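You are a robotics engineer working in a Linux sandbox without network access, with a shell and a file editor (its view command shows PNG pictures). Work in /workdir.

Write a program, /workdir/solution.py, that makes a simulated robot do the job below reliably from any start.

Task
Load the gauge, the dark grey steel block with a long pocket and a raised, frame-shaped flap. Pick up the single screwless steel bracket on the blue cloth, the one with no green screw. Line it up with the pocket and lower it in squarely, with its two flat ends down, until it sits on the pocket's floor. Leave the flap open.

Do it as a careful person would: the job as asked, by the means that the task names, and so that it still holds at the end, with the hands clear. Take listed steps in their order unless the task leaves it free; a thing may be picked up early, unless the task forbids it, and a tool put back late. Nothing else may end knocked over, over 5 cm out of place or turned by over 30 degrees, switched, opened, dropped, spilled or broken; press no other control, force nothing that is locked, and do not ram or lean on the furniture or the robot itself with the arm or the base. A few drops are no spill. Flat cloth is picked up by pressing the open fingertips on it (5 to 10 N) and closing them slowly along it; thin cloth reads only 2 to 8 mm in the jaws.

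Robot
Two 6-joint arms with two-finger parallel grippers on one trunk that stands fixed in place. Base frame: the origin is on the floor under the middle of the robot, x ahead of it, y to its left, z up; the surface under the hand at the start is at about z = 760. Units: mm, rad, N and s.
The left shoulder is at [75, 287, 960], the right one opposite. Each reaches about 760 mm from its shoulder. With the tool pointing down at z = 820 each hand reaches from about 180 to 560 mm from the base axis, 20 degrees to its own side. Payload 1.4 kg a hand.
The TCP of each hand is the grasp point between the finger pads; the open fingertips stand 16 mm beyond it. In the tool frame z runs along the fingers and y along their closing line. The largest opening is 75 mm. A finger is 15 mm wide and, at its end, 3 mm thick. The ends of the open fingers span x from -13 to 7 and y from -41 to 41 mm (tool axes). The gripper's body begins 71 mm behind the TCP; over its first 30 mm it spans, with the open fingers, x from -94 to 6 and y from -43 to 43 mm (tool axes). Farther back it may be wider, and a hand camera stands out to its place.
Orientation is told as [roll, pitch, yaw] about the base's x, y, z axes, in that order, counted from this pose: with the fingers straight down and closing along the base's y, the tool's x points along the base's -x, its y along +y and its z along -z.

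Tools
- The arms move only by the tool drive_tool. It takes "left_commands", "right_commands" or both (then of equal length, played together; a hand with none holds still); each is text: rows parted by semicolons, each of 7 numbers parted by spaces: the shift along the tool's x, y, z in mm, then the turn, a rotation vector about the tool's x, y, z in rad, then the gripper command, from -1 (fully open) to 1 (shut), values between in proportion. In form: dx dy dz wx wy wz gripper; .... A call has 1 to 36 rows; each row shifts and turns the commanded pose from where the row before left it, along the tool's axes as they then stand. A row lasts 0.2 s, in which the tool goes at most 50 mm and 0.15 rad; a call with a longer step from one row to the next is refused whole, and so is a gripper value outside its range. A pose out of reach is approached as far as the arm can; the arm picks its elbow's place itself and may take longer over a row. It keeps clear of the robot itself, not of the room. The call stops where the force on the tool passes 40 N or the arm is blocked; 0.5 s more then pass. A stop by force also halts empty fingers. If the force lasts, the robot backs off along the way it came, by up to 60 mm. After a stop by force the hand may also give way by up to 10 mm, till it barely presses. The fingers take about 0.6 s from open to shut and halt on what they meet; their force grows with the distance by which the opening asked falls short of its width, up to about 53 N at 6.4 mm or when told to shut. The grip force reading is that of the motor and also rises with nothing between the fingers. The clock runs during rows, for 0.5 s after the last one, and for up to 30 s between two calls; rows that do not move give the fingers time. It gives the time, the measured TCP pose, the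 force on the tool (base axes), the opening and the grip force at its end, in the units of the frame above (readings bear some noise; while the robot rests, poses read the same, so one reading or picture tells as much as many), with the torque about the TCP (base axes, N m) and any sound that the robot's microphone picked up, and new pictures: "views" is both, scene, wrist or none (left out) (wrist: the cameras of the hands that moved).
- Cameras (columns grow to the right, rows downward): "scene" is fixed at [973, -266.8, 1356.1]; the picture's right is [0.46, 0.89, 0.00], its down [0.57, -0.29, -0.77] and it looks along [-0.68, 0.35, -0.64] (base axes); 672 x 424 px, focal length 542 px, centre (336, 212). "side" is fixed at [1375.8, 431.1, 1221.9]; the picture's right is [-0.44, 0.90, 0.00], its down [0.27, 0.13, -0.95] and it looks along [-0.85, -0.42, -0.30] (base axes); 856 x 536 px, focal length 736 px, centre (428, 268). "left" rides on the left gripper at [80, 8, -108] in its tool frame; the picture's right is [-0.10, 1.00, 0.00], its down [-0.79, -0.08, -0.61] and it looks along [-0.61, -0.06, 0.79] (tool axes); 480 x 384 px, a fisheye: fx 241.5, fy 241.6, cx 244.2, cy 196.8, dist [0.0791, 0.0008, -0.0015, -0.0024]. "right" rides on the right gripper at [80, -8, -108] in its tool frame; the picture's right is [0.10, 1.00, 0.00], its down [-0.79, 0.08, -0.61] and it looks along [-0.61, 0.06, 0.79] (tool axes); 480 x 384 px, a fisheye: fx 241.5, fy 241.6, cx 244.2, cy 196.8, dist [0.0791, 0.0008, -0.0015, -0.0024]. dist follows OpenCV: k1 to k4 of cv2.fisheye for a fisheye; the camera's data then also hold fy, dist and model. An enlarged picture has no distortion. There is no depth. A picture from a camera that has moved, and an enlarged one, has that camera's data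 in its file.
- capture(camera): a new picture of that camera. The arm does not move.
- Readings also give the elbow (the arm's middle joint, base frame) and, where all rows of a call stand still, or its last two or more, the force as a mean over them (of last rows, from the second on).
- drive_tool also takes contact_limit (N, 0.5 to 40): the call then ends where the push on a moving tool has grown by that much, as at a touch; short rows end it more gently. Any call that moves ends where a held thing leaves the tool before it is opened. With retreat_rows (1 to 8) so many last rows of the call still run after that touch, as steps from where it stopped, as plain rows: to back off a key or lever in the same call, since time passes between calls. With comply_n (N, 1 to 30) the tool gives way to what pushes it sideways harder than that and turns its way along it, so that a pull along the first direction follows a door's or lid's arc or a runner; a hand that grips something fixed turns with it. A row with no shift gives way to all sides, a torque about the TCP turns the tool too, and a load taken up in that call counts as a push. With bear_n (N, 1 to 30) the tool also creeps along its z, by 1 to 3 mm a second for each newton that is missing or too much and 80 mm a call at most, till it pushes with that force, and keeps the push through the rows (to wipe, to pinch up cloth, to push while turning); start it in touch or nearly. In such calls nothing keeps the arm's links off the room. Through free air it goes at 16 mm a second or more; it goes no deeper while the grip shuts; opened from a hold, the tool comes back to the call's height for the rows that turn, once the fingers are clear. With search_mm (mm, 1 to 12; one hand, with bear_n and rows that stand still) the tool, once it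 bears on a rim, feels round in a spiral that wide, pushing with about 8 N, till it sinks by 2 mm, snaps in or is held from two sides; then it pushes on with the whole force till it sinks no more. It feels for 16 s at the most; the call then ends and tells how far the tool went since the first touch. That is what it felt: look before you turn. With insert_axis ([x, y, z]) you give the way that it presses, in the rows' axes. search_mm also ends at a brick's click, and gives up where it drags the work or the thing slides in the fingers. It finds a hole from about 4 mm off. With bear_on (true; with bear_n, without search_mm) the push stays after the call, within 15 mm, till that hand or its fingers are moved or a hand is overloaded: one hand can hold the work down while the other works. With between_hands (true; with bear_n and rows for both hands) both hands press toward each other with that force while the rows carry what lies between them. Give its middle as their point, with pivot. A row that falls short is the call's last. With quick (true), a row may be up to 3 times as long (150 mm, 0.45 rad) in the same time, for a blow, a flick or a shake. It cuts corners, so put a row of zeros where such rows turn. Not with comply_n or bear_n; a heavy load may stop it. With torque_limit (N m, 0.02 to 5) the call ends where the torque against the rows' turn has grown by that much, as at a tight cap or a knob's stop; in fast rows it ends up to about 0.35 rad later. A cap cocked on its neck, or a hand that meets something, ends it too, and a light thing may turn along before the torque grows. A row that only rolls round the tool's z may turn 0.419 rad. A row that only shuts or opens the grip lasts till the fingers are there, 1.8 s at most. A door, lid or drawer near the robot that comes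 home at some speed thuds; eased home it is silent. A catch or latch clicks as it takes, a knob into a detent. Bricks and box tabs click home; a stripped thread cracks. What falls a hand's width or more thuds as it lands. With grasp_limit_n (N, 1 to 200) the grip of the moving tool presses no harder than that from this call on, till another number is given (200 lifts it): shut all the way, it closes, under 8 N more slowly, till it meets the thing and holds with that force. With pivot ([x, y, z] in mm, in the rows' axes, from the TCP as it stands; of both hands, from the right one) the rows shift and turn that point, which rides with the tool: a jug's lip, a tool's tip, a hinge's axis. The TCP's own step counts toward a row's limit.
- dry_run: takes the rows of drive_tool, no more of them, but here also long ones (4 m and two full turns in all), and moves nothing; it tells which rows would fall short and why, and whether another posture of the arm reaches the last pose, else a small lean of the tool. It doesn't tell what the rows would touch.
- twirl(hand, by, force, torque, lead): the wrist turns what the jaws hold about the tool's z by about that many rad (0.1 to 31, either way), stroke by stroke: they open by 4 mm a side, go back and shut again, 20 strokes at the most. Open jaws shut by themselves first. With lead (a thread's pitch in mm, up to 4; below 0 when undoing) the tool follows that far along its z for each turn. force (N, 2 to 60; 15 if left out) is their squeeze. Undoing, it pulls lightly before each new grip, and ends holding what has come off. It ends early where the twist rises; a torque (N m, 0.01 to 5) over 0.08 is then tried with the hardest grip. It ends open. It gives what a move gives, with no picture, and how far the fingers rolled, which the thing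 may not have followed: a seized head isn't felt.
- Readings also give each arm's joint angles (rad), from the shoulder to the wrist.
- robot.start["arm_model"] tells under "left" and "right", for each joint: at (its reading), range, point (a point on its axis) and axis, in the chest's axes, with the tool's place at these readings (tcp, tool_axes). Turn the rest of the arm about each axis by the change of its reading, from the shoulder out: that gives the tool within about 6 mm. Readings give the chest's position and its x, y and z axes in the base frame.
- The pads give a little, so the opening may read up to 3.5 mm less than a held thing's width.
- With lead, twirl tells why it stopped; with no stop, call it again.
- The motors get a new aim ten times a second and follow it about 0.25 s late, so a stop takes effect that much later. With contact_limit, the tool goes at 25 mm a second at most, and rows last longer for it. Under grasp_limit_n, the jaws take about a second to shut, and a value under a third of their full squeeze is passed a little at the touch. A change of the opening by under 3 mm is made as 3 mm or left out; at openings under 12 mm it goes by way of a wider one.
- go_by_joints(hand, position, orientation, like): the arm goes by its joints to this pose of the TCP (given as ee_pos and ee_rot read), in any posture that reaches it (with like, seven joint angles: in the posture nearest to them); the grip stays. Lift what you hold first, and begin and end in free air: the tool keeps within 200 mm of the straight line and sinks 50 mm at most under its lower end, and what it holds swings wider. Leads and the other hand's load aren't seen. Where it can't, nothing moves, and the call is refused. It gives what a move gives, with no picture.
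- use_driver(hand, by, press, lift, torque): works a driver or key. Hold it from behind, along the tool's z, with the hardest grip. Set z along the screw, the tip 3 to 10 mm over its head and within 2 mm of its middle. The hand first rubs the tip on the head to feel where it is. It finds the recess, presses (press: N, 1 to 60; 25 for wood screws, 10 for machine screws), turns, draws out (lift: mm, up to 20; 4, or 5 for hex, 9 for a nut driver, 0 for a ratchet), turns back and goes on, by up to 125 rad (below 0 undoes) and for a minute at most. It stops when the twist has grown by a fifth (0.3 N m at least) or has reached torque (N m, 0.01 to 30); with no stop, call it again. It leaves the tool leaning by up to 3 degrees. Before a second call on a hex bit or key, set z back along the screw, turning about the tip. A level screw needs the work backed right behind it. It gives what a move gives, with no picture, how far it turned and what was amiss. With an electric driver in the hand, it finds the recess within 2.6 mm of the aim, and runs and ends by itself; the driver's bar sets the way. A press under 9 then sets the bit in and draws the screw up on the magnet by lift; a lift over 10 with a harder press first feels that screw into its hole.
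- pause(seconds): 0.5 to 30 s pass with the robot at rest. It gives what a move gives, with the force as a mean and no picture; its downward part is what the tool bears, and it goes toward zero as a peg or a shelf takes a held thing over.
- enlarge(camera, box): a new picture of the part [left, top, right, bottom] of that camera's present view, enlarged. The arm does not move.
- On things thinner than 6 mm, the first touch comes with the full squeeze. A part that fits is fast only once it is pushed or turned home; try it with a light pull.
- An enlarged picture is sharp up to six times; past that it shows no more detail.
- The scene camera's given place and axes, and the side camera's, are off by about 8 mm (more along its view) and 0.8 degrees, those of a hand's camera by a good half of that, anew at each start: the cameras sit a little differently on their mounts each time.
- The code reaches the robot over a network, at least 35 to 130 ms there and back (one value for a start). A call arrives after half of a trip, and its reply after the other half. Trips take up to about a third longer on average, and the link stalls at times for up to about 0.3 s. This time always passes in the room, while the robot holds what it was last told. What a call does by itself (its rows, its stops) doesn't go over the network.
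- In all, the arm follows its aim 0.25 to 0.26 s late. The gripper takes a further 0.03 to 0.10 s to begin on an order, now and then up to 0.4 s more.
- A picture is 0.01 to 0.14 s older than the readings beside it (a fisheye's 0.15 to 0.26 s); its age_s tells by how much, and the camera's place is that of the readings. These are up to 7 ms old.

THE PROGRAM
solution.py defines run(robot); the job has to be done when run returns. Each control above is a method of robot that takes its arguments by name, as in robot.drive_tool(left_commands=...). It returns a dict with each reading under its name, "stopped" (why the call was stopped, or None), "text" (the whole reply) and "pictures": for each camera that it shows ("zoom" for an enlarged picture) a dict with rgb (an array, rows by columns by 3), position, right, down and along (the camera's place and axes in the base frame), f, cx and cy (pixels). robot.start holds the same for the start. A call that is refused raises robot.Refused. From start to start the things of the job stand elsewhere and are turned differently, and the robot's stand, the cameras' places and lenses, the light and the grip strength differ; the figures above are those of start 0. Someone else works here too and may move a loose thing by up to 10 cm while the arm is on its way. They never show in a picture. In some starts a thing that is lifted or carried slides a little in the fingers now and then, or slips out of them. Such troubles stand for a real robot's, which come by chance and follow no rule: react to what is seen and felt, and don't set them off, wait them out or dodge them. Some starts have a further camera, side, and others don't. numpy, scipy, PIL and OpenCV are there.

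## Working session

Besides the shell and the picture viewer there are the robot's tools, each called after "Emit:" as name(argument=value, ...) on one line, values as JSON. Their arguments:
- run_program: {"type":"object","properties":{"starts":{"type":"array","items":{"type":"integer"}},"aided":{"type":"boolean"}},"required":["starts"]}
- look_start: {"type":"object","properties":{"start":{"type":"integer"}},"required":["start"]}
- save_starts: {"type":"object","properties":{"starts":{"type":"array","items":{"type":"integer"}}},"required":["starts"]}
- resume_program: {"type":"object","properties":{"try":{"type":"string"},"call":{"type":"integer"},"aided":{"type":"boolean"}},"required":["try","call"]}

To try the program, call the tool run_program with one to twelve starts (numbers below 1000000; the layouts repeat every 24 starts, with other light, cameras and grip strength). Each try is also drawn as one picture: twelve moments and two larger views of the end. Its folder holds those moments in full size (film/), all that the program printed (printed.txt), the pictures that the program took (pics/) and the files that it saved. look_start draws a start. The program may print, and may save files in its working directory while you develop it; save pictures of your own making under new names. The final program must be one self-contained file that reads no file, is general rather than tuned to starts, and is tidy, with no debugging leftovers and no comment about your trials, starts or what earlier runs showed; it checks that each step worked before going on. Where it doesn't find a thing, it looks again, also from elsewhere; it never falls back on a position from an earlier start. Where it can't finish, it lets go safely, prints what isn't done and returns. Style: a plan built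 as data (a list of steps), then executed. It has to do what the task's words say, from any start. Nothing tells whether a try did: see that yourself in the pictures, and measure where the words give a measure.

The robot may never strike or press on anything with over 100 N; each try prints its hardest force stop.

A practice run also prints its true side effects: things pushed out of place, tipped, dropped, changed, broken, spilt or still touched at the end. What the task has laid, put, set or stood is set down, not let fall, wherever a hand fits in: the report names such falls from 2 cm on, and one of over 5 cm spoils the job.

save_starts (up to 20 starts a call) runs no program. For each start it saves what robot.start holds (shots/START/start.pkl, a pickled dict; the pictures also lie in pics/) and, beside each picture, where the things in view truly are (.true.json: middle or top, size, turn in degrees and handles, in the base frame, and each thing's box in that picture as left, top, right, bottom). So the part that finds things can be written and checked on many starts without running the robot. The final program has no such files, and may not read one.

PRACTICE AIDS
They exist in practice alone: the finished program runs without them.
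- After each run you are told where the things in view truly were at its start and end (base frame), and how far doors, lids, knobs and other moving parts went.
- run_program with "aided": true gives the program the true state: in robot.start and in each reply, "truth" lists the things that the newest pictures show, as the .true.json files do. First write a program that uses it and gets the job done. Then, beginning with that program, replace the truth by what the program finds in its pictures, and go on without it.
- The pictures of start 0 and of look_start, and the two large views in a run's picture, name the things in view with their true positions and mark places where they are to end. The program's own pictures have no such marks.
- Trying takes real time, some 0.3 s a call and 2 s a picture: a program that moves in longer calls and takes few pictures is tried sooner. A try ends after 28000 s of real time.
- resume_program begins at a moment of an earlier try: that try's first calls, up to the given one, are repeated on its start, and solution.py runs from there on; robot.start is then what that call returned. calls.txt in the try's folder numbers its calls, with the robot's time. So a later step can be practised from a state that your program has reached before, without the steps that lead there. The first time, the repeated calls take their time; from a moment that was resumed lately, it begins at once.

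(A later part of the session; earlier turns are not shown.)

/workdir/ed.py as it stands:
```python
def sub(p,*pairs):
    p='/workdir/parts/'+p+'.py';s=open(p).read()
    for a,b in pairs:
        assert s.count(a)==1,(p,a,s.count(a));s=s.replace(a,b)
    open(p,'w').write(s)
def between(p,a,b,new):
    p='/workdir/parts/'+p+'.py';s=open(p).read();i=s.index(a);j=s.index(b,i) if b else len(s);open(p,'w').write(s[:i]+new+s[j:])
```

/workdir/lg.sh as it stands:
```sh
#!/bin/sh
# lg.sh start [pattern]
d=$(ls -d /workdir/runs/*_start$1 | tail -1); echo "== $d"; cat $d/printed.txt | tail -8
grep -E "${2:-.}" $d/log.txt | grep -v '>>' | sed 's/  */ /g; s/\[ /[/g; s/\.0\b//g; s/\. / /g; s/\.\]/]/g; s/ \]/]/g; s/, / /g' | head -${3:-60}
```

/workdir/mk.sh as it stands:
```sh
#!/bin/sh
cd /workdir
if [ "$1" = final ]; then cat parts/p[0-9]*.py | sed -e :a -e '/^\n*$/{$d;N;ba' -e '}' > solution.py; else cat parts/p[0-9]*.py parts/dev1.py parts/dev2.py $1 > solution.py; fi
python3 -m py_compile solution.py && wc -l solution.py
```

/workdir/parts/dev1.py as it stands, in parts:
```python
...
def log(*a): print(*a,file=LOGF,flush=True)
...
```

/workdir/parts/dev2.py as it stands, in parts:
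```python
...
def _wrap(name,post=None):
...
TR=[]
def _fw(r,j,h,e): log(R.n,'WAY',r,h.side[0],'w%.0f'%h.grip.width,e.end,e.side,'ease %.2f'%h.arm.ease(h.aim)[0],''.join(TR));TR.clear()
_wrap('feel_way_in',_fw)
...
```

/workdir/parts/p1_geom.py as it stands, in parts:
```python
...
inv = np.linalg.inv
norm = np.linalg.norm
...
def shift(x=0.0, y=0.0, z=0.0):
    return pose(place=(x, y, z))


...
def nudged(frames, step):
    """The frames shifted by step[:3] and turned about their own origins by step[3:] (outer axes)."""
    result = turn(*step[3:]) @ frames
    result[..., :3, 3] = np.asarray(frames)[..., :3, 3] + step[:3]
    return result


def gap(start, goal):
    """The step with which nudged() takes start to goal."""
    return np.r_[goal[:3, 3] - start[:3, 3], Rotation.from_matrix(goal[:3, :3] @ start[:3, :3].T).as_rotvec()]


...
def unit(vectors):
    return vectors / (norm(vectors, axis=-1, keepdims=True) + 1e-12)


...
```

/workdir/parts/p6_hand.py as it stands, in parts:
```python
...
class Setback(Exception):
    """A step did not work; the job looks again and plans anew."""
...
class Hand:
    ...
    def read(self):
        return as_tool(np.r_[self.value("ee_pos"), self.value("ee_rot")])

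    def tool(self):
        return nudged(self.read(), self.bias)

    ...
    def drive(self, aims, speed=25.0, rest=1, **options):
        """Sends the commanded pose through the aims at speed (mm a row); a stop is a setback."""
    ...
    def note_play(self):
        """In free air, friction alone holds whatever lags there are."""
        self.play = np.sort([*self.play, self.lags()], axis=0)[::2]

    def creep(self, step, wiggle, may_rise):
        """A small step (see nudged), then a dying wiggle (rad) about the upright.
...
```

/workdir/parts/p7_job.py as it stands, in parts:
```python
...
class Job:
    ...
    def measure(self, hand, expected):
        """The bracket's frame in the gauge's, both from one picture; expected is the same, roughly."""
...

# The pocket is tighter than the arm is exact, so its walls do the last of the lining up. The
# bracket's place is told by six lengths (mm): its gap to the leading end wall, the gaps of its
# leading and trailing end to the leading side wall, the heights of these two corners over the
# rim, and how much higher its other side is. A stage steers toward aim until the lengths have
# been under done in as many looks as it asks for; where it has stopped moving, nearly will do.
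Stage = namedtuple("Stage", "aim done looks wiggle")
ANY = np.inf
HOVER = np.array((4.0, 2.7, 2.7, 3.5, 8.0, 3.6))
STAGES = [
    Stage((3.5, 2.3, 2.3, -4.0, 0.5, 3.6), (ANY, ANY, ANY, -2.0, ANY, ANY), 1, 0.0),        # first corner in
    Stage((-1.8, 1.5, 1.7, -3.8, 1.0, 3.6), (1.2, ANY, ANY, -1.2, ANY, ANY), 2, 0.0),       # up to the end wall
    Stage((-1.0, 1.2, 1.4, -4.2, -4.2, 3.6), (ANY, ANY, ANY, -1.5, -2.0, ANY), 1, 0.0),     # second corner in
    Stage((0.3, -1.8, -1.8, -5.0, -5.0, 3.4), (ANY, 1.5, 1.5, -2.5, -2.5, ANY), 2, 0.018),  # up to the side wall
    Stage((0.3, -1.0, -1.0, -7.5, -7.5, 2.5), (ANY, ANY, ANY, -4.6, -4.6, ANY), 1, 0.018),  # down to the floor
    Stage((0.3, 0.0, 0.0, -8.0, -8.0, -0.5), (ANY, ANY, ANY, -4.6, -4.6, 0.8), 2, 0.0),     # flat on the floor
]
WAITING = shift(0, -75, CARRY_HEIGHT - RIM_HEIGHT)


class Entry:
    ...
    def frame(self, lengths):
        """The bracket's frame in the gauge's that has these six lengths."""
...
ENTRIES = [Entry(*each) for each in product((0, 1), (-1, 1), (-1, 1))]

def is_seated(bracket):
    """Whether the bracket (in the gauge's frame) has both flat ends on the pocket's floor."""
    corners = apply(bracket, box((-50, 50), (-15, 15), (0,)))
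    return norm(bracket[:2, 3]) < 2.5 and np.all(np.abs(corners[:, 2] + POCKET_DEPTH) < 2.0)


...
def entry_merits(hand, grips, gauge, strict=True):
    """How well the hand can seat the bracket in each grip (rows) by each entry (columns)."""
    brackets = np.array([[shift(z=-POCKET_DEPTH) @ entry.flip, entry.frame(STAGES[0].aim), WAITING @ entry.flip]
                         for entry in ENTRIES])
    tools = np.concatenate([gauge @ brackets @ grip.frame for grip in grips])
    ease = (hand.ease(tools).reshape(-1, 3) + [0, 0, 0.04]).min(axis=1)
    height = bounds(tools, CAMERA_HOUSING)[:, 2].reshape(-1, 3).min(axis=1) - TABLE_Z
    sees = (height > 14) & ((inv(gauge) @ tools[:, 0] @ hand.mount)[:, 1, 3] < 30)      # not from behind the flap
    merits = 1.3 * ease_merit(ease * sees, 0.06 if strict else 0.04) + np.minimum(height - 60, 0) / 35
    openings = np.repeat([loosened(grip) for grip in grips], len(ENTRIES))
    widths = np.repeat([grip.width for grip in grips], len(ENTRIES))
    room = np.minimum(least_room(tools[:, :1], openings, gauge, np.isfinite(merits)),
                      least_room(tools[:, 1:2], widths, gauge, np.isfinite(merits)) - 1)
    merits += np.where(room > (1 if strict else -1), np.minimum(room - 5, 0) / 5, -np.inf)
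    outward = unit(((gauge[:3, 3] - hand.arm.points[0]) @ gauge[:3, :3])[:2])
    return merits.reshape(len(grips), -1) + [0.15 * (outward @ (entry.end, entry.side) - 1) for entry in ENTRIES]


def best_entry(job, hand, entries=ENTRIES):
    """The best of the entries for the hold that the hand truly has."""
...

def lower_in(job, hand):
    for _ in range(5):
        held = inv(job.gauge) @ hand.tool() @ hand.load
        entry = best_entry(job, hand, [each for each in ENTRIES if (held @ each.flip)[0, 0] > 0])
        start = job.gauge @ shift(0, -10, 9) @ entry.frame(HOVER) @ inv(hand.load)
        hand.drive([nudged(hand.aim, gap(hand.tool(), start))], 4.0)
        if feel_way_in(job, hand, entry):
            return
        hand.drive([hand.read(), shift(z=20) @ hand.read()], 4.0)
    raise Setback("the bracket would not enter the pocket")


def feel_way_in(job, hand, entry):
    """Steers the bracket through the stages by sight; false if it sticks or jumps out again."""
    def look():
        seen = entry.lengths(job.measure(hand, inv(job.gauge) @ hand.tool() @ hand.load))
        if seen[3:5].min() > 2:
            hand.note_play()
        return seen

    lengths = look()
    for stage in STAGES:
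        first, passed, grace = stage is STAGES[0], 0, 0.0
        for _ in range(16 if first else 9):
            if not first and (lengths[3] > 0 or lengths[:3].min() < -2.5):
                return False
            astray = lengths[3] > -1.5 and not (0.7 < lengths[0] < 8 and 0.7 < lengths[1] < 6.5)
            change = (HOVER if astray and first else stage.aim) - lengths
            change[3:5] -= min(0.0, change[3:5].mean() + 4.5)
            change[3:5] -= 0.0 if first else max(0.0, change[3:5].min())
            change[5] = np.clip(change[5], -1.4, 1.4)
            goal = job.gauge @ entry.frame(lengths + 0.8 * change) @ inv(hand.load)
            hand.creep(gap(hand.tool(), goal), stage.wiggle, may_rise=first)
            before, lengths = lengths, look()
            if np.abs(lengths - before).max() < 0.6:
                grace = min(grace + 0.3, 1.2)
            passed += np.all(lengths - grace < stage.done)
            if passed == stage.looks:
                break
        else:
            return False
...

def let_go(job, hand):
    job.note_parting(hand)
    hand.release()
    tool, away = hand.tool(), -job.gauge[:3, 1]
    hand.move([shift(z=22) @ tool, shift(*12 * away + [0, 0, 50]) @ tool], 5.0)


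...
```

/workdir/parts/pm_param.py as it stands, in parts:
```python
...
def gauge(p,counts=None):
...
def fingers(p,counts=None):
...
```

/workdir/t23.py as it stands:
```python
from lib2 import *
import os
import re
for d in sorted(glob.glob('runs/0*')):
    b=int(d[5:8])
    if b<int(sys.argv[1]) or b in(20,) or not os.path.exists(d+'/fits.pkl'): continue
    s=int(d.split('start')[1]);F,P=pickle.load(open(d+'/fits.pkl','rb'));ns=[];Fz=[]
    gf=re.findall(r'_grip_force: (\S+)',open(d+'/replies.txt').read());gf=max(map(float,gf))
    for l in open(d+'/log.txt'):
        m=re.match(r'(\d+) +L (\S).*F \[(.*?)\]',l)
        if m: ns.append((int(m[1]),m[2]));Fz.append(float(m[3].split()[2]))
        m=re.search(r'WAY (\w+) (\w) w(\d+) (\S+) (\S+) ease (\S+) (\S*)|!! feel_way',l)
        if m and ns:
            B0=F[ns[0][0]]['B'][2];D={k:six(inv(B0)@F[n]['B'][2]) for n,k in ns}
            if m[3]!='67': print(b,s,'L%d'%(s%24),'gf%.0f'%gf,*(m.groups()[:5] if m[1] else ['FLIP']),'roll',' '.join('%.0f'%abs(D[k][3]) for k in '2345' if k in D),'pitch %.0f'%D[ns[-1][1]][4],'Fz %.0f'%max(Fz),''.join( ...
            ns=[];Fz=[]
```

View /workdir/v/m.png

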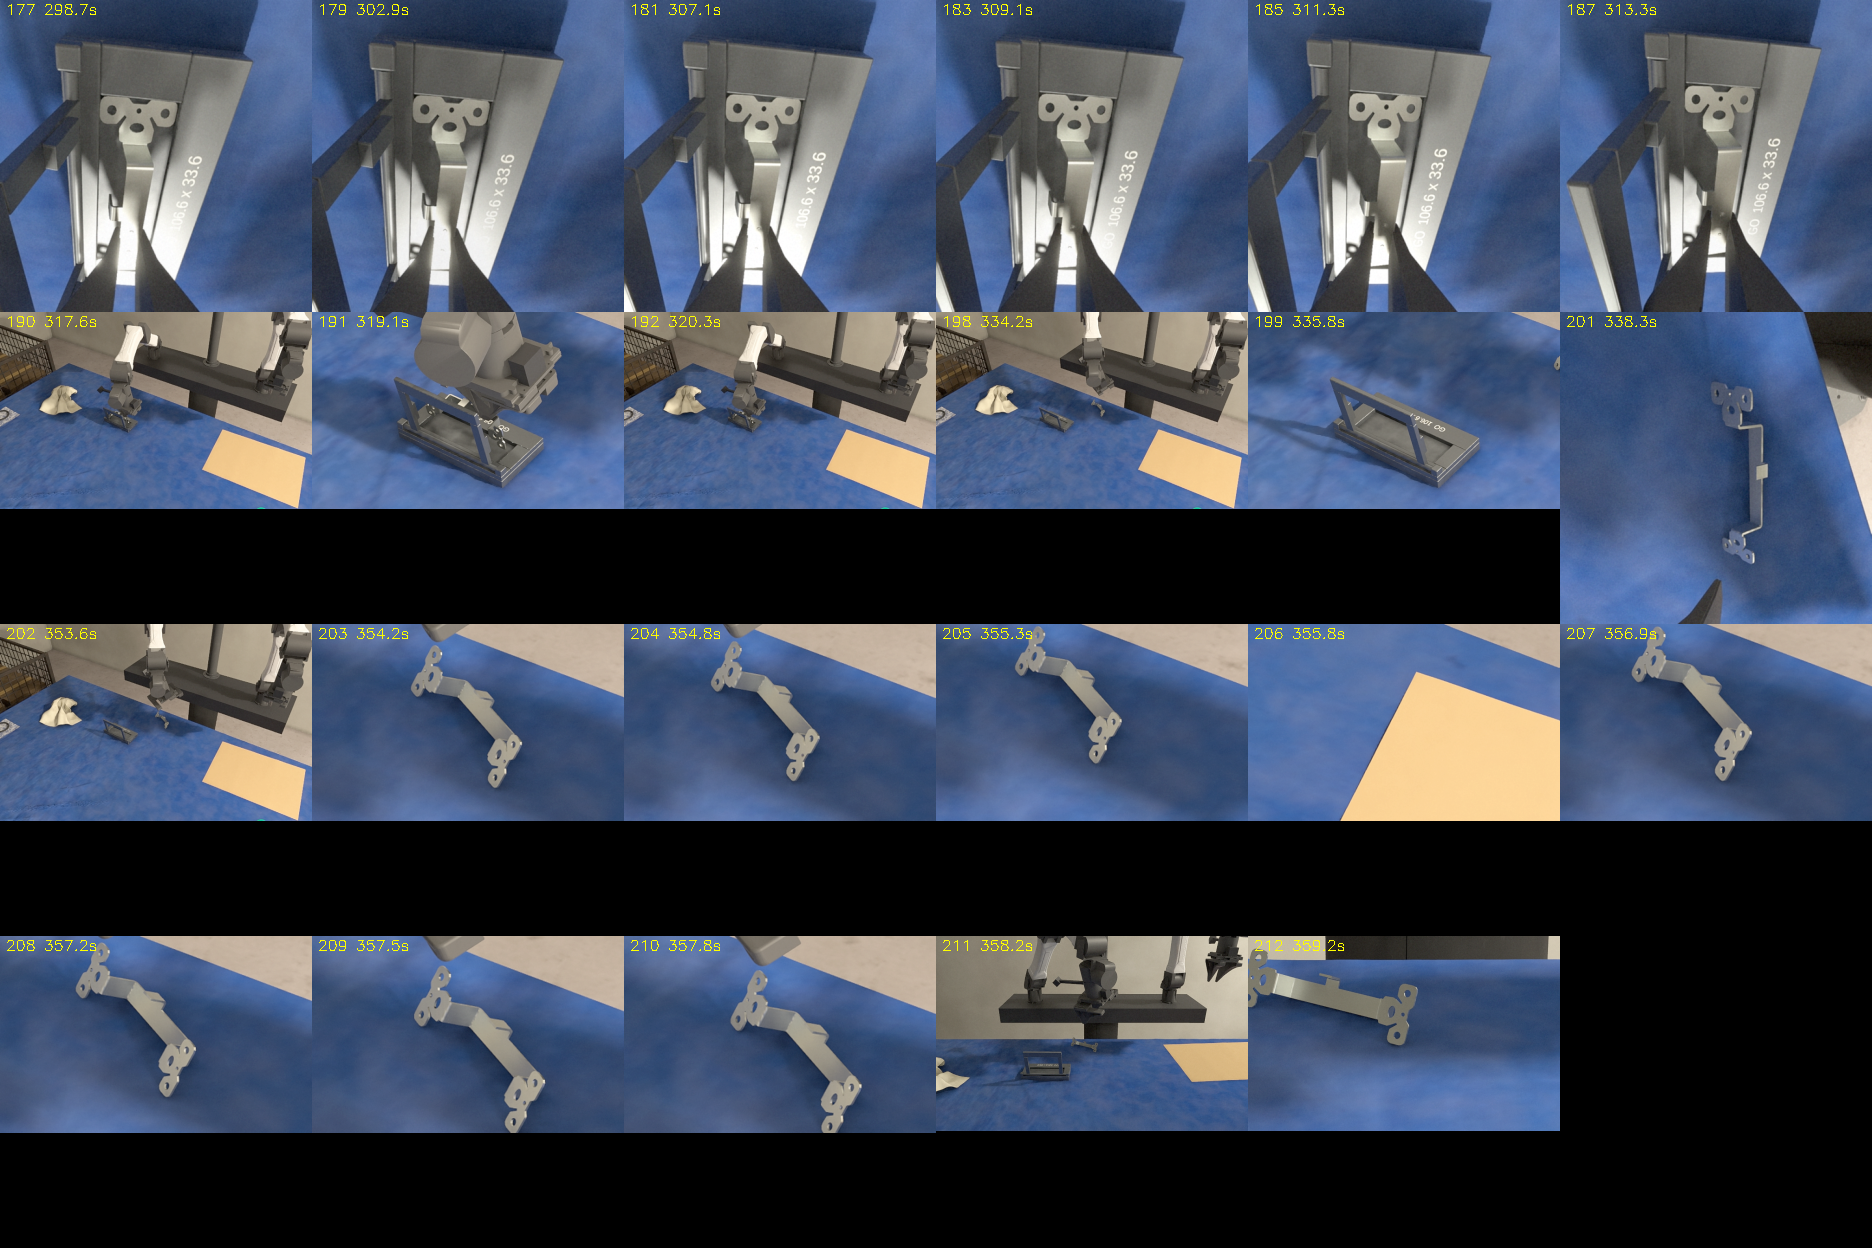

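```bash
cd /workdir && cat > e.py <<'E'
from ed import *
s=open('parts/p7_job.py').read()
a=s.index("# The pocket is tighter than");b=s.index("WAITING = shift")
s=s[:a]+'''# The pocket is tighter than the arm is exact, so its walls do the last of the lining up. The
# bracket's place is told by six lengths (mm): its gap to the leading end wall, the gaps of its
# leading and trailing end to the leading side wall, the heights of these two corners over the
# rim, and how much higher its other side is. A stage steers toward aim, for so many steps at
# most, until the first five lengths and the height of the highest corner have been under done
# in as many looks as it asks for; where the bracket has stopped moving, nearly will do.
Stage = namedtuple("Stage", "aim done looks steps wiggle")
ANY = np.inf
HOVER = np.array((4.0, 2.7, 2.7, 3.5, 8.0, 3.6))
STAGES = [
    Stage((3.5, 2.3, 2.3, -4.0, 0.5, 3.6), (ANY, ANY, ANY, -2.0, ANY, ANY), 1, 16, 0.0),         # first corner in
    Stage((-1.8, 1.5, 1.7, -3.8, 1.0, 3.6), (1.2, ANY, ANY, -1.2, ANY, ANY), 2, 9, 0.0),         # to the end wall
    Stage((-1.0, 1.2, 1.4, -3.9, -3.9, 3.6), (ANY, ANY, ANY, -1.5, -2.0, ANY), 1, 9, 0.0),       # second corner in
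    Stage((-0.2, -1.8, -1.8, -4.2, -4.2, 3.6), (ANY, 0.6, 0.6, -2.5, -2.5, ANY), 2, 11, 0.018),  # to the side wall
    Stage((-0.2, -1.4, -1.4, -6.5, -6.5, 3.0), (ANY, ANY, ANY, ANY, ANY, -2.0), 1, 5, 0.018),    # under the rim
    Stage((0.3, 0.0, 0.0, -8.0, -8.0, -0.5), (ANY, ANY, ANY, -4.6, -4.6, -4.6), 2, 9, 0.0),      # flat on the floor
]
'''+s[b:]
a=s.index("def lower_in");b=s.index("def let_go")
s=s[:a]+'''def lower_in(job, hand):
    for _ in range(5):
        held = inv(job.gauge) @ hand.tool() @ hand.load
        entry = best_entry(job, hand, [each for each in ENTRIES if (held @ each.flip)[0, 0] > 0])
        start = job.gauge @ shift(0, -10, 9) @ entry.frame(HOVER) @ inv(hand.load)
        hand.drive([nudged(hand.aim, gap(hand.tool(), start))], 4.0)
        if highest(feel_way_in(job, hand, entry)) < -2.5:
            return
        hand.drive([hand.read(), shift(z=20) @ hand.read()], 4.0)
        if abs(hand.load[1, 2]) > 0.15:
            raise Setback("the bracket has turned in the fingers")
    raise Setback("the bracket would not enter the pocket")


def feel_way_in(job, hand, entry):
    """Steers the bracket through the stages by sight, and gives its last lengths.

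    It leaves off where the bracket sticks, jumps out again or turns in the fingers.
    """
    def look():
        seen = entry.lengths(job.measure(hand, inv(job.gauge) @ hand.tool() @ hand.load))
        if seen[3:5].min() > 2:
            hand.note_play()
        return seen

    pulled = entry.end * outward(hand, job.gauge)[0] < -0.6     # toward the shoulder, which tends to lift it out
    lengths = look()
    load = hand.load
    for stage in STAGES:
        first, passed, grace = stage is STAGES[0], 0, 0.0
        may_rise = first or not pulled
        for _ in range(stage.steps):
            if not first and (lengths[3] > 0 or lengths[:3].min() < -2.5 or norm(gap(load, hand.load)[3:]) > 0.11):
                return lengths
            astray = lengths[3] > -1.5 and not (0.7 < lengths[0] < 8 and 0.7 < lengths[1] < 6.5)
            change = (HOVER if astray and first else stage.aim) - lengths
            change[3:5] -= min(0.0, change[3:5].mean() + 4.5)
            change[3:5] -= 0.0 if may_rise else max(0.0, change[3:5].min())
            change[5] = np.clip(change[5], -1.4, 1.4)
            goal = job.gauge @ entry.frame(lengths + 0.8 * change) @ inv(hand.load)
            hand.creep(gap(hand.tool(), goal), stage.wiggle, may_rise)
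            before, lengths = lengths, look()
            if np.abs(lengths - before).max() < 0.6:
                grace = min(grace + 0.2, 1.0)
            passed += np.all(np.r_[lengths[:5], highest(lengths)] - grace < stage.done)
            if passed == stage.looks:
                break
        else:
            break
    return lengths


'''+s[b:]
open('parts/p7_job.py','w').write(s)
sub('p7_job',('''def is_seated(bracket):''','''def highest(lengths):
    """The height of the flat ends' highest corner over the rim."""
    return lengths[3:5].max() + max(lengths[5], 0.0)


def outward(hand, gauge):
    """The level direction from the hand's shoulder to the gauge, in the gauge's axes."""
    return unit(((gauge[:3, 3] - hand.arm.points[0]) @ gauge[:3, :3])[:2])


def is_seated(bracket):'''),
('''    outward = unit(((gauge[:3, 3] - hand.arm.points[0]) @ gauge[:3, :3])[:2])
    return merits.reshape(len(grips), -1) + [0.15 * (outward @ (entry.end, entry.side) - 1) for entry in ENTRIES]
''','''    pushed = np.array([(entry.end, entry.side) for entry in ENTRIES]) @ outward(hand, gauge)
    return merits.reshape(len(grips), -1) + 0.15 * (pushed - 1)
'''))
s=open('parts/dev2.py').read().replace("log(R.n,'WAY',r,","log(R.n,'WAY',highest(r)<-2.5,");open('parts/dev2.py','w').write(s)
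E
python3 e.py; cat > parts/x7.py <<'E'

# ---- best entries, repeated
def lower_in(job,hand):
    for k in range(7):
        held = inv(job.gauge) @ hand.tool() @ hand.load
        entry=best_entry(job,hand,[e for e in ENTRIES if (held @ e.flip)[0, 0] > 0])
        start = job.gauge @ shift(0, -10, 9) @ entry.frame(HOVER) @ inv(hand.load)
        hand.drive([nudged(hand.aim, gap(hand.tool(), start))], 4.0)
        if highest(feel_way_in(job, hand, entry))<-2.5 and k>=3: return
        hand.drive([hand.read(), shift(z=20) @ hand.read()], 4.0)
        if abs(hand.load[1, 2]) > 0.15: raise Setback("the bracket has turned in the fingers")
    raise Setback("the bracket would not enter the pocket")
_wrap('lower_in')
ATTEMPTS=3
E
./mk.sh parts/x7.py; awk 'length>120' parts/p[0-9]*.py
```

```text
1758 solution.py
```

Emit:
run_program(starts=[146,147,152,155,89,1207,1012,1214], aided=true)

```text
start 146: the program ran to its end; ended at 666 s after 442 calls; force stops 0; side effects: none; picture: runs/029_start146/film.png
truly, at the start (base frame, mm): screwless steel bracket middle [583.0, 50.0, 770.0], turned -78.0 degrees; pocket of the gauge top [507.0, -241.0, 769.0], turned 138.0 degrees; flap of the gauge middle [484.0, -266.0, 821.0], turned to 100.0 degrees (shut 0.0, open 100.0); brown liner paper middle [470.0, 400.0, 760.0], its own corners [[607.0, 239.0, 760.0], [583.0, 578.0, 760.0], [333.0, 561.0, 760.0], [357.0, 222.0, 760.0]], 100% lying open; steel pocket gauge middle [510.0, -238.0, 772.0], turned 138.0 degrees
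truly, at the end (base frame, mm): screwless steel bracket middle [508.0, -241.0, 780.0], turned -42.0 degrees; pocket of the gauge top [507.0, -241.0, 769.0], turned 138.0 degrees; flap of the gauge middle [485.0, -266.0, 821.0], turned to 100.0 degrees (shut 0.0, open 100.0); brown liner paper middle [470.0, 400.0, 760.0], its own corners [[607.0, 239.0, 760.0], [583.0, 578.0, 760.0], [333.0, 561.0, 760.0], [357.0, 222.0, 760.0]], 100% lying open; steel pocket gauge middle [510.0, -238.0, 772.0], turned 138.0 degrees; cream rag middle [590.0, -543.0, 777.0], its own corners [[583.0, -566.0, 761.0], [499.0, -557.0, 779.0], [583.0, -414.0, 761.0], [674.0, -553.0, 761.0]], 35% lying open
truly, parts that move: flap of the gauge turns from 0 (shut) to 100 (open) degrees: 100 at the start, 100 to 100 on the way, 100 at the end
Could not lower it to the pocket's floor: this hold does not reach into the pocket.
Could not pick up the bracket: the bracket is not where it was.

start 147: the program ran to its end; ended at 365 s after 267 calls; force stops 0; side effects: none; picture: runs/029_start147/film.png
truly, at the start (base frame, mm): screwless steel bracket middle [502.0, -68.0, 770.0], turned -115.0 degrees; pocket of the gauge top [480.0, -208.0, 769.0], turned 32.0 degrees; flap of the gauge middle [462.0, -179.0, 821.0], turned to 100.0 degrees (shut 0.0, open 100.0); steel pocket gauge middle [482.0, -211.0, 772.0], turned 32.0 degrees; brown liner paper middle [470.0, 350.0, 760.0], its own corners [[607.0, 189.0, 760.0], [583.0, 528.0, 760.0], [333.0, 511.0, 760.0], [357.0, 172.0, 760.0]], 100% lying open
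truly, at the end (base frame, mm): screwless steel bracket middle [480.0, -208.0, 780.0], turned -148.0 degrees; pocket of the gauge top [480.0, -208.0, 769.0], turned 32.0 degrees; flap of the gauge middle [462.0, -179.0, 821.0], turned to 100.0 degrees (shut 0.0, open 100.0); brown liner paper middle [470.0, 350.0, 760.0], its own corners [[607.0, 189.0, 760.0], [583.0, 528.0, 760.0], [333.0, 511.0, 760.0], [357.0, 172.0, 760.0]], 100% lying open; steel pocket gauge middle [482.0, -211.0, 772.0], turned 32.0 degrees; cream rag middle [590.0, -593.0, 777.0], its own corners [[583.0, -616.0, 761.0], [499.0, -607.0, 779.0], [583.0, -464.0, 761.0], [674.0, -603.0, 761.0]], 35% lying open
truly, parts that move: flap of the gauge turns from 0 (shut) to 100 (open) degrees: 100 at the start, 100 to 100 on the way, 100 at the end

start 152: the program ran to its end; ended at 327 s after 243 calls; force stops 0; side effects: none; picture: runs/029_start152/film.png
truly, at the start (base frame, mm): screwless steel bracket middle [325.0, 100.0, 770.0], turned 90.0 degrees; pocket of the gauge top [424.0, -80.0, 769.0], turned 56.0 degrees; flap of the gauge middle [396.0, -61.0, 821.0], turned to 100.0 degrees (shut 0.0, open 100.0); steel pocket gauge middle [427.0, -82.0, 772.0], turned 56.0 degrees; brown liner paper middle [470.0, 400.0, 760.0], its own corners [[607.0, 239.0, 760.0], [583.0, 578.0, 760.0], [333.0, 561.0, 760.0], [357.0, 222.0, 760.0]], 100% lying open
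truly, at the end (base frame, mm): screwless steel bracket middle [424.0, -80.0, 780.0], turned 56.0 degrees; pocket of the gauge top [424.0, -80.0, 769.0], turned 56.0 degrees; brown liner paper middle [470.0, 400.0, 760.0], its own corners [[607.0, 239.0, 760.0], [583.0, 578.0, 760.0], [333.0, 561.0, 760.0], [357.0, 222.0, 760.0]], 100% lying open; flap of the gauge middle [396.0, -61.0, 821.0], turned to 100.0 degrees (shut 0.0, open 100.0); steel pocket gauge middle [427.0, -82.0, 772.0], turned 56.0 degrees; cream rag middle [590.0, -543.0, 777.0], its own corners [[583.0, -566.0, 761.0], [499.0, -557.0, 779.0], [583.0, -414.0, 761.0], [674.0, -553.0, 761.0]], 35% lying open
truly, parts that move: flap of the gauge turns from 0 (shut) to 100 (open) degrees: 100 at the start, 100 to 100 on the way, 100 at the end

start 155: the program ran to its end; ended at 509 s after 255 calls; force stops 0; side effects: none; picture: runs/029_start155/film.png
truly, at the start (base frame, mm): screwless steel bracket middle [652.0, 79.0, 770.0], turned 177.0 degrees; pocket of the gauge top [516.0, -188.0, 769.0], turned -91.0 degrees; flap of the gauge middle [550.0, -188.0, 821.0], turned to 100.0 degrees (shut 0.0, open 100.0); steel pocket gauge middle [512.0, -188.0, 772.0], turned -91.0 degrees; brown liner paper middle [420.0, 400.0, 760.0], its own corners [[557.0, 239.0, 760.0], [533.0, 578.0, 760.0], [283.0, 561.0, 760.0], [307.0, 222.0, 760.0]], 100% lying open; cream rag middle [540.0, -543.0, 777.0], its own corners [[533.0, -566.0, 761.0], [449.0, -557.0, 779.0], [533.0, -414.0, 761.0], [624.0, -553.0, 761.0]], 35% lying open
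truly, at the end (base frame, mm): screwless steel bracket middle [516.0, -188.0, 780.0], turned -91.0 degrees; pocket of the gauge top [516.0, -188.0, 769.0], turned -91.0 degrees; brown liner paper middle [420.0, 400.0, 760.0], its own corners [[557.0, 239.0, 760.0], [533.0, 578.0, 760.0], [283.0, 561.0, 760.0], [307.0, 222.0, 760.0]], 100% lying open; cream rag middle [540.0, -543.0, 777.0], its own corners [[533.0, -566.0, 761.0], [449.0, -557.0, 779.0], [533.0, -414.0, 761.0], [624.0, -553.0, 761.0]], 35% lying open; flap of the gauge middle [550.0, -188.0, 821.0], turned to 100.0 degrees (shut 0.0, open 100.0); steel pocket gauge middle [512.0, -188.0, 772.0], turned -91.0 degrees
truly, parts that move: flap of the gauge turns from 0 (shut) to 100 (open) degrees: 100 at the start, 100 to 100 on the way, 100 at the end

start 89: the program ran to its end; ended at 291 s after 233 calls; force stops 0; side effects: none; picture: runs/029_start89/film.png
truly, at the start (base frame, mm): screwless steel bracket middle [487.0, -17.0, 770.0], turned -98.0 degrees; pocket of the gauge top [346.0, -228.0, 769.0], turned 53.0 degrees; flap of the gauge middle [319.0, -208.0, 821.0], turned to 100.0 degrees (shut 0.0, open 100.0); steel pocket gauge middle [349.0, -230.0, 772.0], turned 53.0 degrees; brown liner paper middle [370.0, 450.0, 760.0], its own corners [[507.0, 289.0, 760.0], [483.0, 628.0, 760.0], [233.0, 611.0, 760.0], [257.0, 272.0, 760.0]], 100% lying open; cream rag middle [490.0, -493.0, 777.0], its own corners [[483.0, -516.0, 761.0], [399.0, -507.0, 779.0], [483.0, -364.0, 761.0], [574.0, -503.0, 761.0]], 35% lying open
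truly, at the end (base frame, mm): screwless steel bracket middle [346.0, -228.0, 780.0], turned -126.0 degrees; pocket of the gauge top [346.0, -228.0, 769.0], turned 53.0 degrees; brown liner paper middle [370.0, 450.0, 760.0], its own corners [[507.0, 289.0, 760.0], [483.0, 628.0, 760.0], [233.0, 611.0, 760.0], [257.0, 272.0, 760.0]], 100% lying open; flap of the gauge middle [319.0, -208.0, 821.0], turned to 100.0 degrees (shut 0.0, open 100.0); steel pocket gauge middle [349.0, -230.0, 772.0], turned 53.0 degrees; cream rag middle [490.0, -493.0, 777.0], its own corners [[483.0, -516.0, 761.0], [399.0, -507.0, 779.0], [483.0, -364.0, 761.0], [574.0, -503.0, 761.0]], 35% lying open
truly, parts that move: flap of the gauge turns from 0 (shut) to 100 (open) degrees: 100 at the start, 100 to 100 on the way, 100 at the end

start 1207: the program ran to its end; ended at 303 s after 236 calls; force stops 0; side effects: none; picture: runs/029_start1207/film.png
truly, at the start (base frame, mm): screwless steel bracket middle [356.0, 116.0, 770.0], turned -112.0 degrees; pocket of the gauge top [348.0, -134.0, 769.0], turned -64.0 degrees; flap of the gauge middle [379.0, -119.0, 821.0], turned to 100.0 degrees (shut 0.0, open 100.0); steel pocket gauge middle [344.0, -136.0, 772.0], turned -64.0 degrees; brown liner paper middle [370.0, 400.0, 760.0], its own corners [[507.0, 239.0, 760.0], [483.0, 578.0, 760.0], [233.0, 561.0, 760.0], [257.0, 222.0, 760.0]], 100% lying open
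truly, at the end (base frame, mm): screwless steel bracket middle [348.0, -134.0, 780.0], turned 115.0 degrees; pocket of the gauge top [348.0, -134.0, 769.0], turned -65.0 degrees; brown liner paper middle [370.0, 400.0, 760.0], its own corners [[507.0, 239.0, 760.0], [483.0, 578.0, 760.0], [233.0, 561.0, 760.0], [257.0, 222.0, 760.0]], 100% lying open; flap of the gauge middle [379.0, -119.0, 821.0], turned to 100.0 degrees (shut 0.0, open 100.0); steel pocket gauge middle [344.0, -136.0, 772.0], turned -65.0 degrees; cream rag middle [490.0, -543.0, 777.0], its own corners [[483.0, -566.0, 761.0], [399.0, -557.0, 779.0], [483.0, -414.0, 761.0], [574.0, -553.0, 761.0]], 35% lying open
truly, parts that move: flap of the gauge turns from 0 (shut) to 100 (open) degrees: 100 at the start, 100 to 100 on the way, 100 at the end
Could not pick up the bracket: the bracket is not where it was.

start 1012: the program ran to its end; ended at 264 s after 209 calls; force stops 0; side effects: none; picture: runs/029_start1012/film.png
truly, at the start (base frame, mm): screwless steel bracket middle [456.0, 114.0, 770.0], turned -72.0 degrees; pocket of the gauge top [544.0, -90.0, 769.0], turned 152.0 degrees; brown liner paper middle [420.0, 400.0, 760.0], its own corners [[556.0, 239.0, 760.0], [533.0, 579.0, 760.0], [283.0, 561.0, 760.0], [307.0, 222.0, 760.0]], 100% lying open; flap of the gauge middle [528.0, -120.0, 821.0], turned to 100.0 degrees (shut 0.0, open 100.0); steel pocket gauge middle [546.0, -86.0, 772.0], turned 152.0 degrees
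truly, at the end (base frame, mm): screwless steel bracket middle [544.0, -90.0, 780.0], turned -28.0 degrees; pocket of the gauge top [544.0, -90.0, 769.0], turned 152.0 degrees; brown liner paper middle [420.0, 400.0, 760.0], its own corners [[556.0, 239.0, 760.0], [533.0, 579.0, 760.0], [283.0, 561.0, 760.0], [307.0, 222.0, 760.0]], 100% lying open; cream rag middle [540.0, -543.0, 777.0], its own corners [[533.0, -566.0, 761.0], [449.0, -556.0, 779.0], [533.0, -413.0, 761.0], [624.0, -553.0, 761.0]], 35% lying open; flap of the gauge middle [528.0, -120.0, 821.0], turned to 100.0 degrees (shut 0.0, open 100.0)
truly, parts that move: flap of the gauge turns from 0 (shut) to 100 (open) degrees: 100 at the start, 100 to 100 on the way, 100 at the end
Could not pick up the bracket: the bracket is not where it was.

start 1214: the program ran to its end; ended at 655 s after 251 calls; force stops 0; side effects: none; picture: runs/029_start1214/film.png
truly, at the start (base frame, mm): screwless steel bracket middle [693.0, 105.0, 770.0], turned 123.0 degrees; pocket of the gauge top [668.0, -115.0, 769.0], turned -104.0 degrees; brown liner paper middle [470.0, 450.0, 760.0], its own corners [[607.0, 289.0, 760.0], [583.0, 628.0, 760.0], [333.0, 611.0, 760.0], [357.0, 272.0, 760.0]], 100% lying open
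truly, at the end (base frame, mm): screwless steel bracket middle [666.0, -114.0, 780.0], turned 75.0 degrees; pocket of the gauge top [666.0, -114.0, 769.0], turned -105.0 degrees; brown liner paper middle [470.0, 450.0, 760.0], its own corners [[607.0, 289.0, 760.0], [583.0, 628.0, 760.0], [333.0, 611.0, 760.0], [357.0, 272.0, 760.0]], 100% lying open; cream rag middle [590.0, -493.0, 777.0], its own corners [[583.0, -516.0, 761.0], [499.0, -507.0, 779.0], [583.0, -364.0, 761.0], [674.0, -503.0, 761.0]], 35% lying open
truly, parts that move: flap of the gauge turns from 0 (shut) to 100 (open) degrees: 100 at the start, 100 to 100 on the way, 100 at the end
```

```bash
cd /workdir; sed -i "s/if m\[3\]!='67': print/print/" t23.py; python3 t23.py 29
```

```text
29 1012 L4 gf61 True l 12 1 1 roll 0 1 1 1 pitch 0 Fz 3 223345555
29 1012 L4 gf61 True l 12 1 1 roll 0 0 0 0 pitch -0 Fz 3 223345555
29 1012 L4 gf61 True l 12 1 1 roll 1 1 1 1 pitch 0 Fz 3 22334555
29 1012 L4 gf61 True l 12 -1 -1 roll 0 0 0 0 pitch -0 Fz 4 2333345555
29 1207 L7 gf55 True r 12 -1 1 roll 1 1 1 1 pitch -0 Fz 3 2233345555
29 1207 L7 gf55 True r 12 -1 1 roll 0 0 0 0 pitch -0 Fz 4 2233345555
29 1207 L7 gf55 True r 12 -1 1 roll 0 0 0 0 pitch -0 Fz 4 223345555
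29 1207 L7 gf55 True r 12 -1 1 roll 0 0 0 0 pitch -1 Fz 4 2233345555
29 1214 L14 gf51 True r 67 -1 -1 roll 1 1 1 1 pitch -0 Fz 1 2334555
29 1214 L14 gf51 True r 67 -1 -1 roll 0 1 1 1 pitch 0 Fz 3 2233345555
29 1214 L14 gf51 False r 67 -1 -1 roll 0 pitch 2 Fz 2 2
29 1214 L14 gf51 False r 67 -1 -1 roll 1 1 pitch 0 Fz 2 223
29 1214 L14 gf51 True r 67 -1 -1 roll 0 1 1 1 pitch -0 Fz 3 2233345555
29 146 L2 gf57 True r 12 -1 -1 roll 1 1 1 1 pitch -2 Fz 4 222333345555
29 146 L2 gf57 True r 12 -1 -1 roll 0 0 0 0 pitch -1 Fz 3 22233345555
29 146 L2 gf57 True r 12 -1 -1 roll 1 1 1 1 pitch -3 Fz 5 223333345555
29 146 L2 gf57 True r 12 -1 -1 roll 0 0 0 0 pitch 1 Fz 2 22334445555
29 146 L2 gf57 True r 12 -1 -1 roll 0 0 1 1 pitch 0 Fz 3 2233445555
29 146 L2 gf57 True r 12 -1 -1 roll 0 0 1 1 pitch 0 Fz 3 2233344445555
29 146 L2 gf57 True r 12 -1 -1 roll 0 0 0 1 pitch 0 Fz 3 22334445555
29 147 L3 gf56 True r 12 1 -1 roll 0 0 0 0 pitch -0 Fz 3 22333345555
29 147 L3 gf56 True r 12 1 -1 roll 0 0 0 0 pitch 0 Fz 2 23334445555
29 147 L3 gf56 True r 12 1 -1 roll 0 0 0 0 pitch -0 Fz 2 2233345555
29 147 L3 gf56 True r 12 1 -1 roll 0 0 0 0 pitch -0 Fz 4 223333345555
29 152 L8 gf56 True r 12 1 -1 roll 0 1 1 1 pitch -0 Fz 5 2223333445555
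29 152 L8 gf56 True r 12 1 -1 roll 0 1 1 2 pitch -1 Fz 5 22233333445555
29 152 L8 gf56 True r 12 1 -1 roll 0 1 1 1 pitch -1 Fz 6 22333333445555
29 152 L8 gf56 True r 12 1 -1 roll 1 1 1 1 pitch -1 Fz 3 22233345555
29 155 L11 gf54 True r 12 -1 -1 roll 0 0 0 0 pitch 0 Fz 5 223334445555
29 155 L11 gf54 True r 12 -1 -1 roll 0 0 0 0 pitch 0 Fz 5 22233445555
29 155 L11 gf54 True r 12 -1 -1 roll 0 0 0 0 pitch 0 Fz 5 223334445555
29 155 L11 gf54 True r 12 -1 -1 roll 0 0 1 1 pitch 0 Fz 5 223344455555
29 89 L17 gf54 True r 12 1 -1 roll 0 1 1 1 pitch -0 Fz 4 22333334555
29 89 L17 gf54 True r 12 1 -1 roll 0 0 1 1 pitch 2 Fz 9 22333334455555
29 89 L17 gf54 True r 12 1 -1 roll 0 0 0 0 pitch 1 Fz 4 223333445555
29 89 L17 gf54 True r 12 1 -1 roll 0 1 1 1 pitch 1 Fz 8 22233334455555
```

```bash
cd /workdir && mkdir -p bak/029 && cp parts/p[0-9]*.py bak/029/; ./lg.sh 1214 ' L [0-3]|play|WAY' 70 | sed -n '2p;29,56p'; ./lg.sh 89 ' L [3-5]|WAY' 26 | tail -14
```

```text
75 play [-22 9]
150 WAY True r w67 -1 -1 ease 0.08 -00000001112233345555
155 L 0 G0.81/380 B0.84/301 [4 -6.1 -5.7 6.6 11.8 3.5] F [4 -5 1] lag [-2 10 -3 -19 -6 -9] [783 812]
157 L 0 G0.75/404 B0.78/284 [1.5 1.6 2 4.8 9.6 3.7] F [2 -5 1] lag [-5 9 4 -16 -7 -4] [781 810]
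159 L 0 G0.75/407 B0.80/289 [3.1 2.8 3 2.7 7.1 3.7] F [-1 0 2] lag [-4 16 -1 -10 -6 -1] [779 807]
161 L 0 G0.74/393 B0.80/287 [3.8 2.5 2.7 -0.4 3.9 3.7] F [-1 -1 1] lag [-3 20 -10 -1 -5 1] [776 804]
163 L 0 G0.72/395 B0.81/268 [5.2 1.6 2.1 -5.8 2.1 2.4] F [1 -2 1] lag [-2 24 -22 7 -3 4] [773 801]
165 L 1 G0.73/399 B0.80/264 [2.9 6.2 6.2 -4.2 1.8 4.1] F [-10 12 -2] lag [1 -16 6 -14 0 6] [774 801]
167 L 1 G0.71/390 B0.81/252 [2.3 5.2 5.1 -4.5 0.6 4.1] F [-4 4 -1] lag [5 -15 -8 8 -8 10] [775 801]
169 L 1 G0.74/407 B0.76/245 [0.5 1.6 0.8 -4.4 0.6 3.7] F [5 -5 1] lag [6 12 -17 7 -9 9] [775 801]
171 L 1 G0.72/399 B0.83/270 [0.5 1.6 0.6 -3.8 1.8 3.7] F [6 -6 1] lag [6 12 -13 -5 -15 5] [776 802]
173 L 2 G0.73/417 B0.79/263 [-9.5 -0.7 0.2 -0.5 0.1 3.7] F [-4 4 -1] lag [-2 -21 12 -19 -12 3] [776 803]
173 WAY False r w67 -1 -1 ease 0.17 -0000011112
178 L 0 G0.72/378 B0.84/298 [2.5 -2.5 -1.6 12.7 16 3.8] F [4 -6 1] lag [-6 16 -13 -1 1 -5] [789 816]
180 L 0 G0.79/377 B0.78/283 [2.5 1.6 2 9.3 13.5 3.7] F [3 -3 1] lag [-6 17 -15 5 3 -1] [785 813]
182 L 0 G0.78/382 B0.80/290 [4.6 2.7 2.7 3.9 9.1 3.3] F [4 -5 0] lag [-4 8 2 -11 4 1] [780 809]
184 L 0 G0.73/391 B0.85/309 [4.9 3.9 3.2 1.9 6.6 3.5] F [-1 -0 2] lag [-2 9 4 -12 1 -0] [778 806]
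186 L 0 G0.74/392 B0.78/282 [4.9 4.2 3.6 -0.2 4.2 3.7] F [-1 1 2] lag [-1 8 11 -18 -1 -2] [776 804]
188 L 0 G0.71/394 B0.84/270 [5.5 9.5 4.8 -4.9 1.9 2.5] F [1 -1 2] lag [0 16 3 -12 -2 -3] [773 801]
190 L 1 G0.91/391 B0.84/259 [4.6 7.5 5.3 -5.7 1.1 3.1] F [-5 5 -2] lag [4 -23 21 -25 -11 0] [772 801]
192 L 1 G0.89/383 B0.83/267 [1.7 5.4 4.1 -3.8 0.9 3.6] F [-2 5 -2] lag [8 -24 18 -20 -16 -2] [773 802]
194 L 1 G0.86/374 B0.79/290 [1 5.2 4.5 -2.6 1.6 3.9] F [-4 6 -2] lag [11 -21 9 -3 -18 -3] [775 803]
196 L 1 G0.86/378 B0.85/300 [-0.1 -0.8 2.3 -0 1.5 5.2] F [5 -3 0] lag [13 10 -1 13 -20 -5] [775 803]
198 L 1 G0.72/277 B0.86/188 [0.8 -0.3 1.5 -10 -5.4 4.9] F [6 -4 0] lag [13 18 -9 10 -13 9] [772 802]
200 L 2 G0.71/409 B0.80/254 [0.1 -0.6 -0.4 -4.8 -1.3 2.6] F [7 -7 0] lag [6 7 1 -2 -30 6] [772 799]
202 L 2 G0.68/314 B0.96/168 [-0.3 0.2 -1.1 -11.3 -10.9 5.3] F [-5 6 -2] lag [5 -19 9 -15 -24 7] [771 797]
204 L 3 G0.65/402 B0.86/309 [-6.4 -4.8 -3 1.5 0.6 2.4] F [5 -6 1] lag [2 3 13 -15 -3 1] [776 800]
204 WAY False r w67 -1 -1 ease 0.15 -00000011111223
209 L 0 G0.73/403 B0.84/307 [0.5 -1.8 -0.9 13.9 18 4] F [5 -6 2] lag [-0 14 -9 1 4 -1] [790 818]
113 L 3 G0.90/451 B0.99/290 [0.5 1.1 1.1 -4.2 -4 4.2] F [1 -1 2] lag [5 11 -1 -43 3 -3] [771 797]
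115 L 3 G0.88/447 B0.97/266 [0.6 -0.1 -0.1 -4.7 -4.8 3.8] F [2 -2 -2] lag [2 -9 -4 -32 3 -5] [771 796]
117 L 3 G0.90/452 B0.96/265 [0.5 -0 -0.1 -4.6 -4.7 3.8] F [1 -1 -1] lag [3 -8 -6 -27 6 -3] [771 796]
119 L 4 G0.89/437 B0.97/262 [0.5 0 0.2 -5.7 -5.8 3.8] F [-2 -0 -1] lag [5 -10 -6 -30 11 -4] [770 794]
121 L 4 G0.87/424 B0.98/263 [0.5 -0 0.1 -5.8 -5.6 3.2] F [0 -0 -1] lag [3 -8 -8 -29 11 -7] [770 794]
123 L 5 G0.87/412 B0.96/254 [0.5 0.1 0.1 -5.8 -5.9 2.3] F [1 -2 -0] lag [4 -9 0 -39 15 -6] [770 793]
125 L 5 G0.90/409 B0.95/255 [0.3 -0.1 0.2 -5 -6.1 1.2] F [0 -2 0] lag [4 -7 5 -44 12 -6] [770 792]
127 L 5 G0.89/402 B0.93/247 [0.3 -0 0.2 -4.3 -6.4 0.1] F [0 -1 1] lag [8 -3 4 -40 20 -4] [770 791]
129 L 5 G0.90/409 B0.89/238 [0.3 -0 0.1 -4.8 -6.3 -0.2] F [-4 -2 7] lag [8 17 2 -35 16 -9] [770 791]
131 L 5 G0.90/406 B0.85/226 [0.4 -0.2 -0 -5 -5.7 -0.5] F [-3 -2 9] lag [10 24 2 -36 16 -9] [770 790]
131 WAY True r w12 1 -1 ease 0.69 -000000011122333334455555
158 L 3 G0.92/461 B0.98/286 [0.5 1.1 1.5 -4 -3.9 3.8] F [-1 1 3] lag [-5 13 -8 -25 -17 -8] [772 796]
160 L 3 G0.89/448 B0.99/282 [0.5 0.7 0.6 -4.2 -4.3 4] F [-1 0 2] lag [0 12 -7 -31 -7 -4] [771 796]
162 L 3 G0.91/442 B0.94/255 [0.4 -0.2 0.1 -5.8 -5.8 3.9] F [-0 -1 2] lag [-1 7 -8 -23 -5 -7] [770 795]
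```

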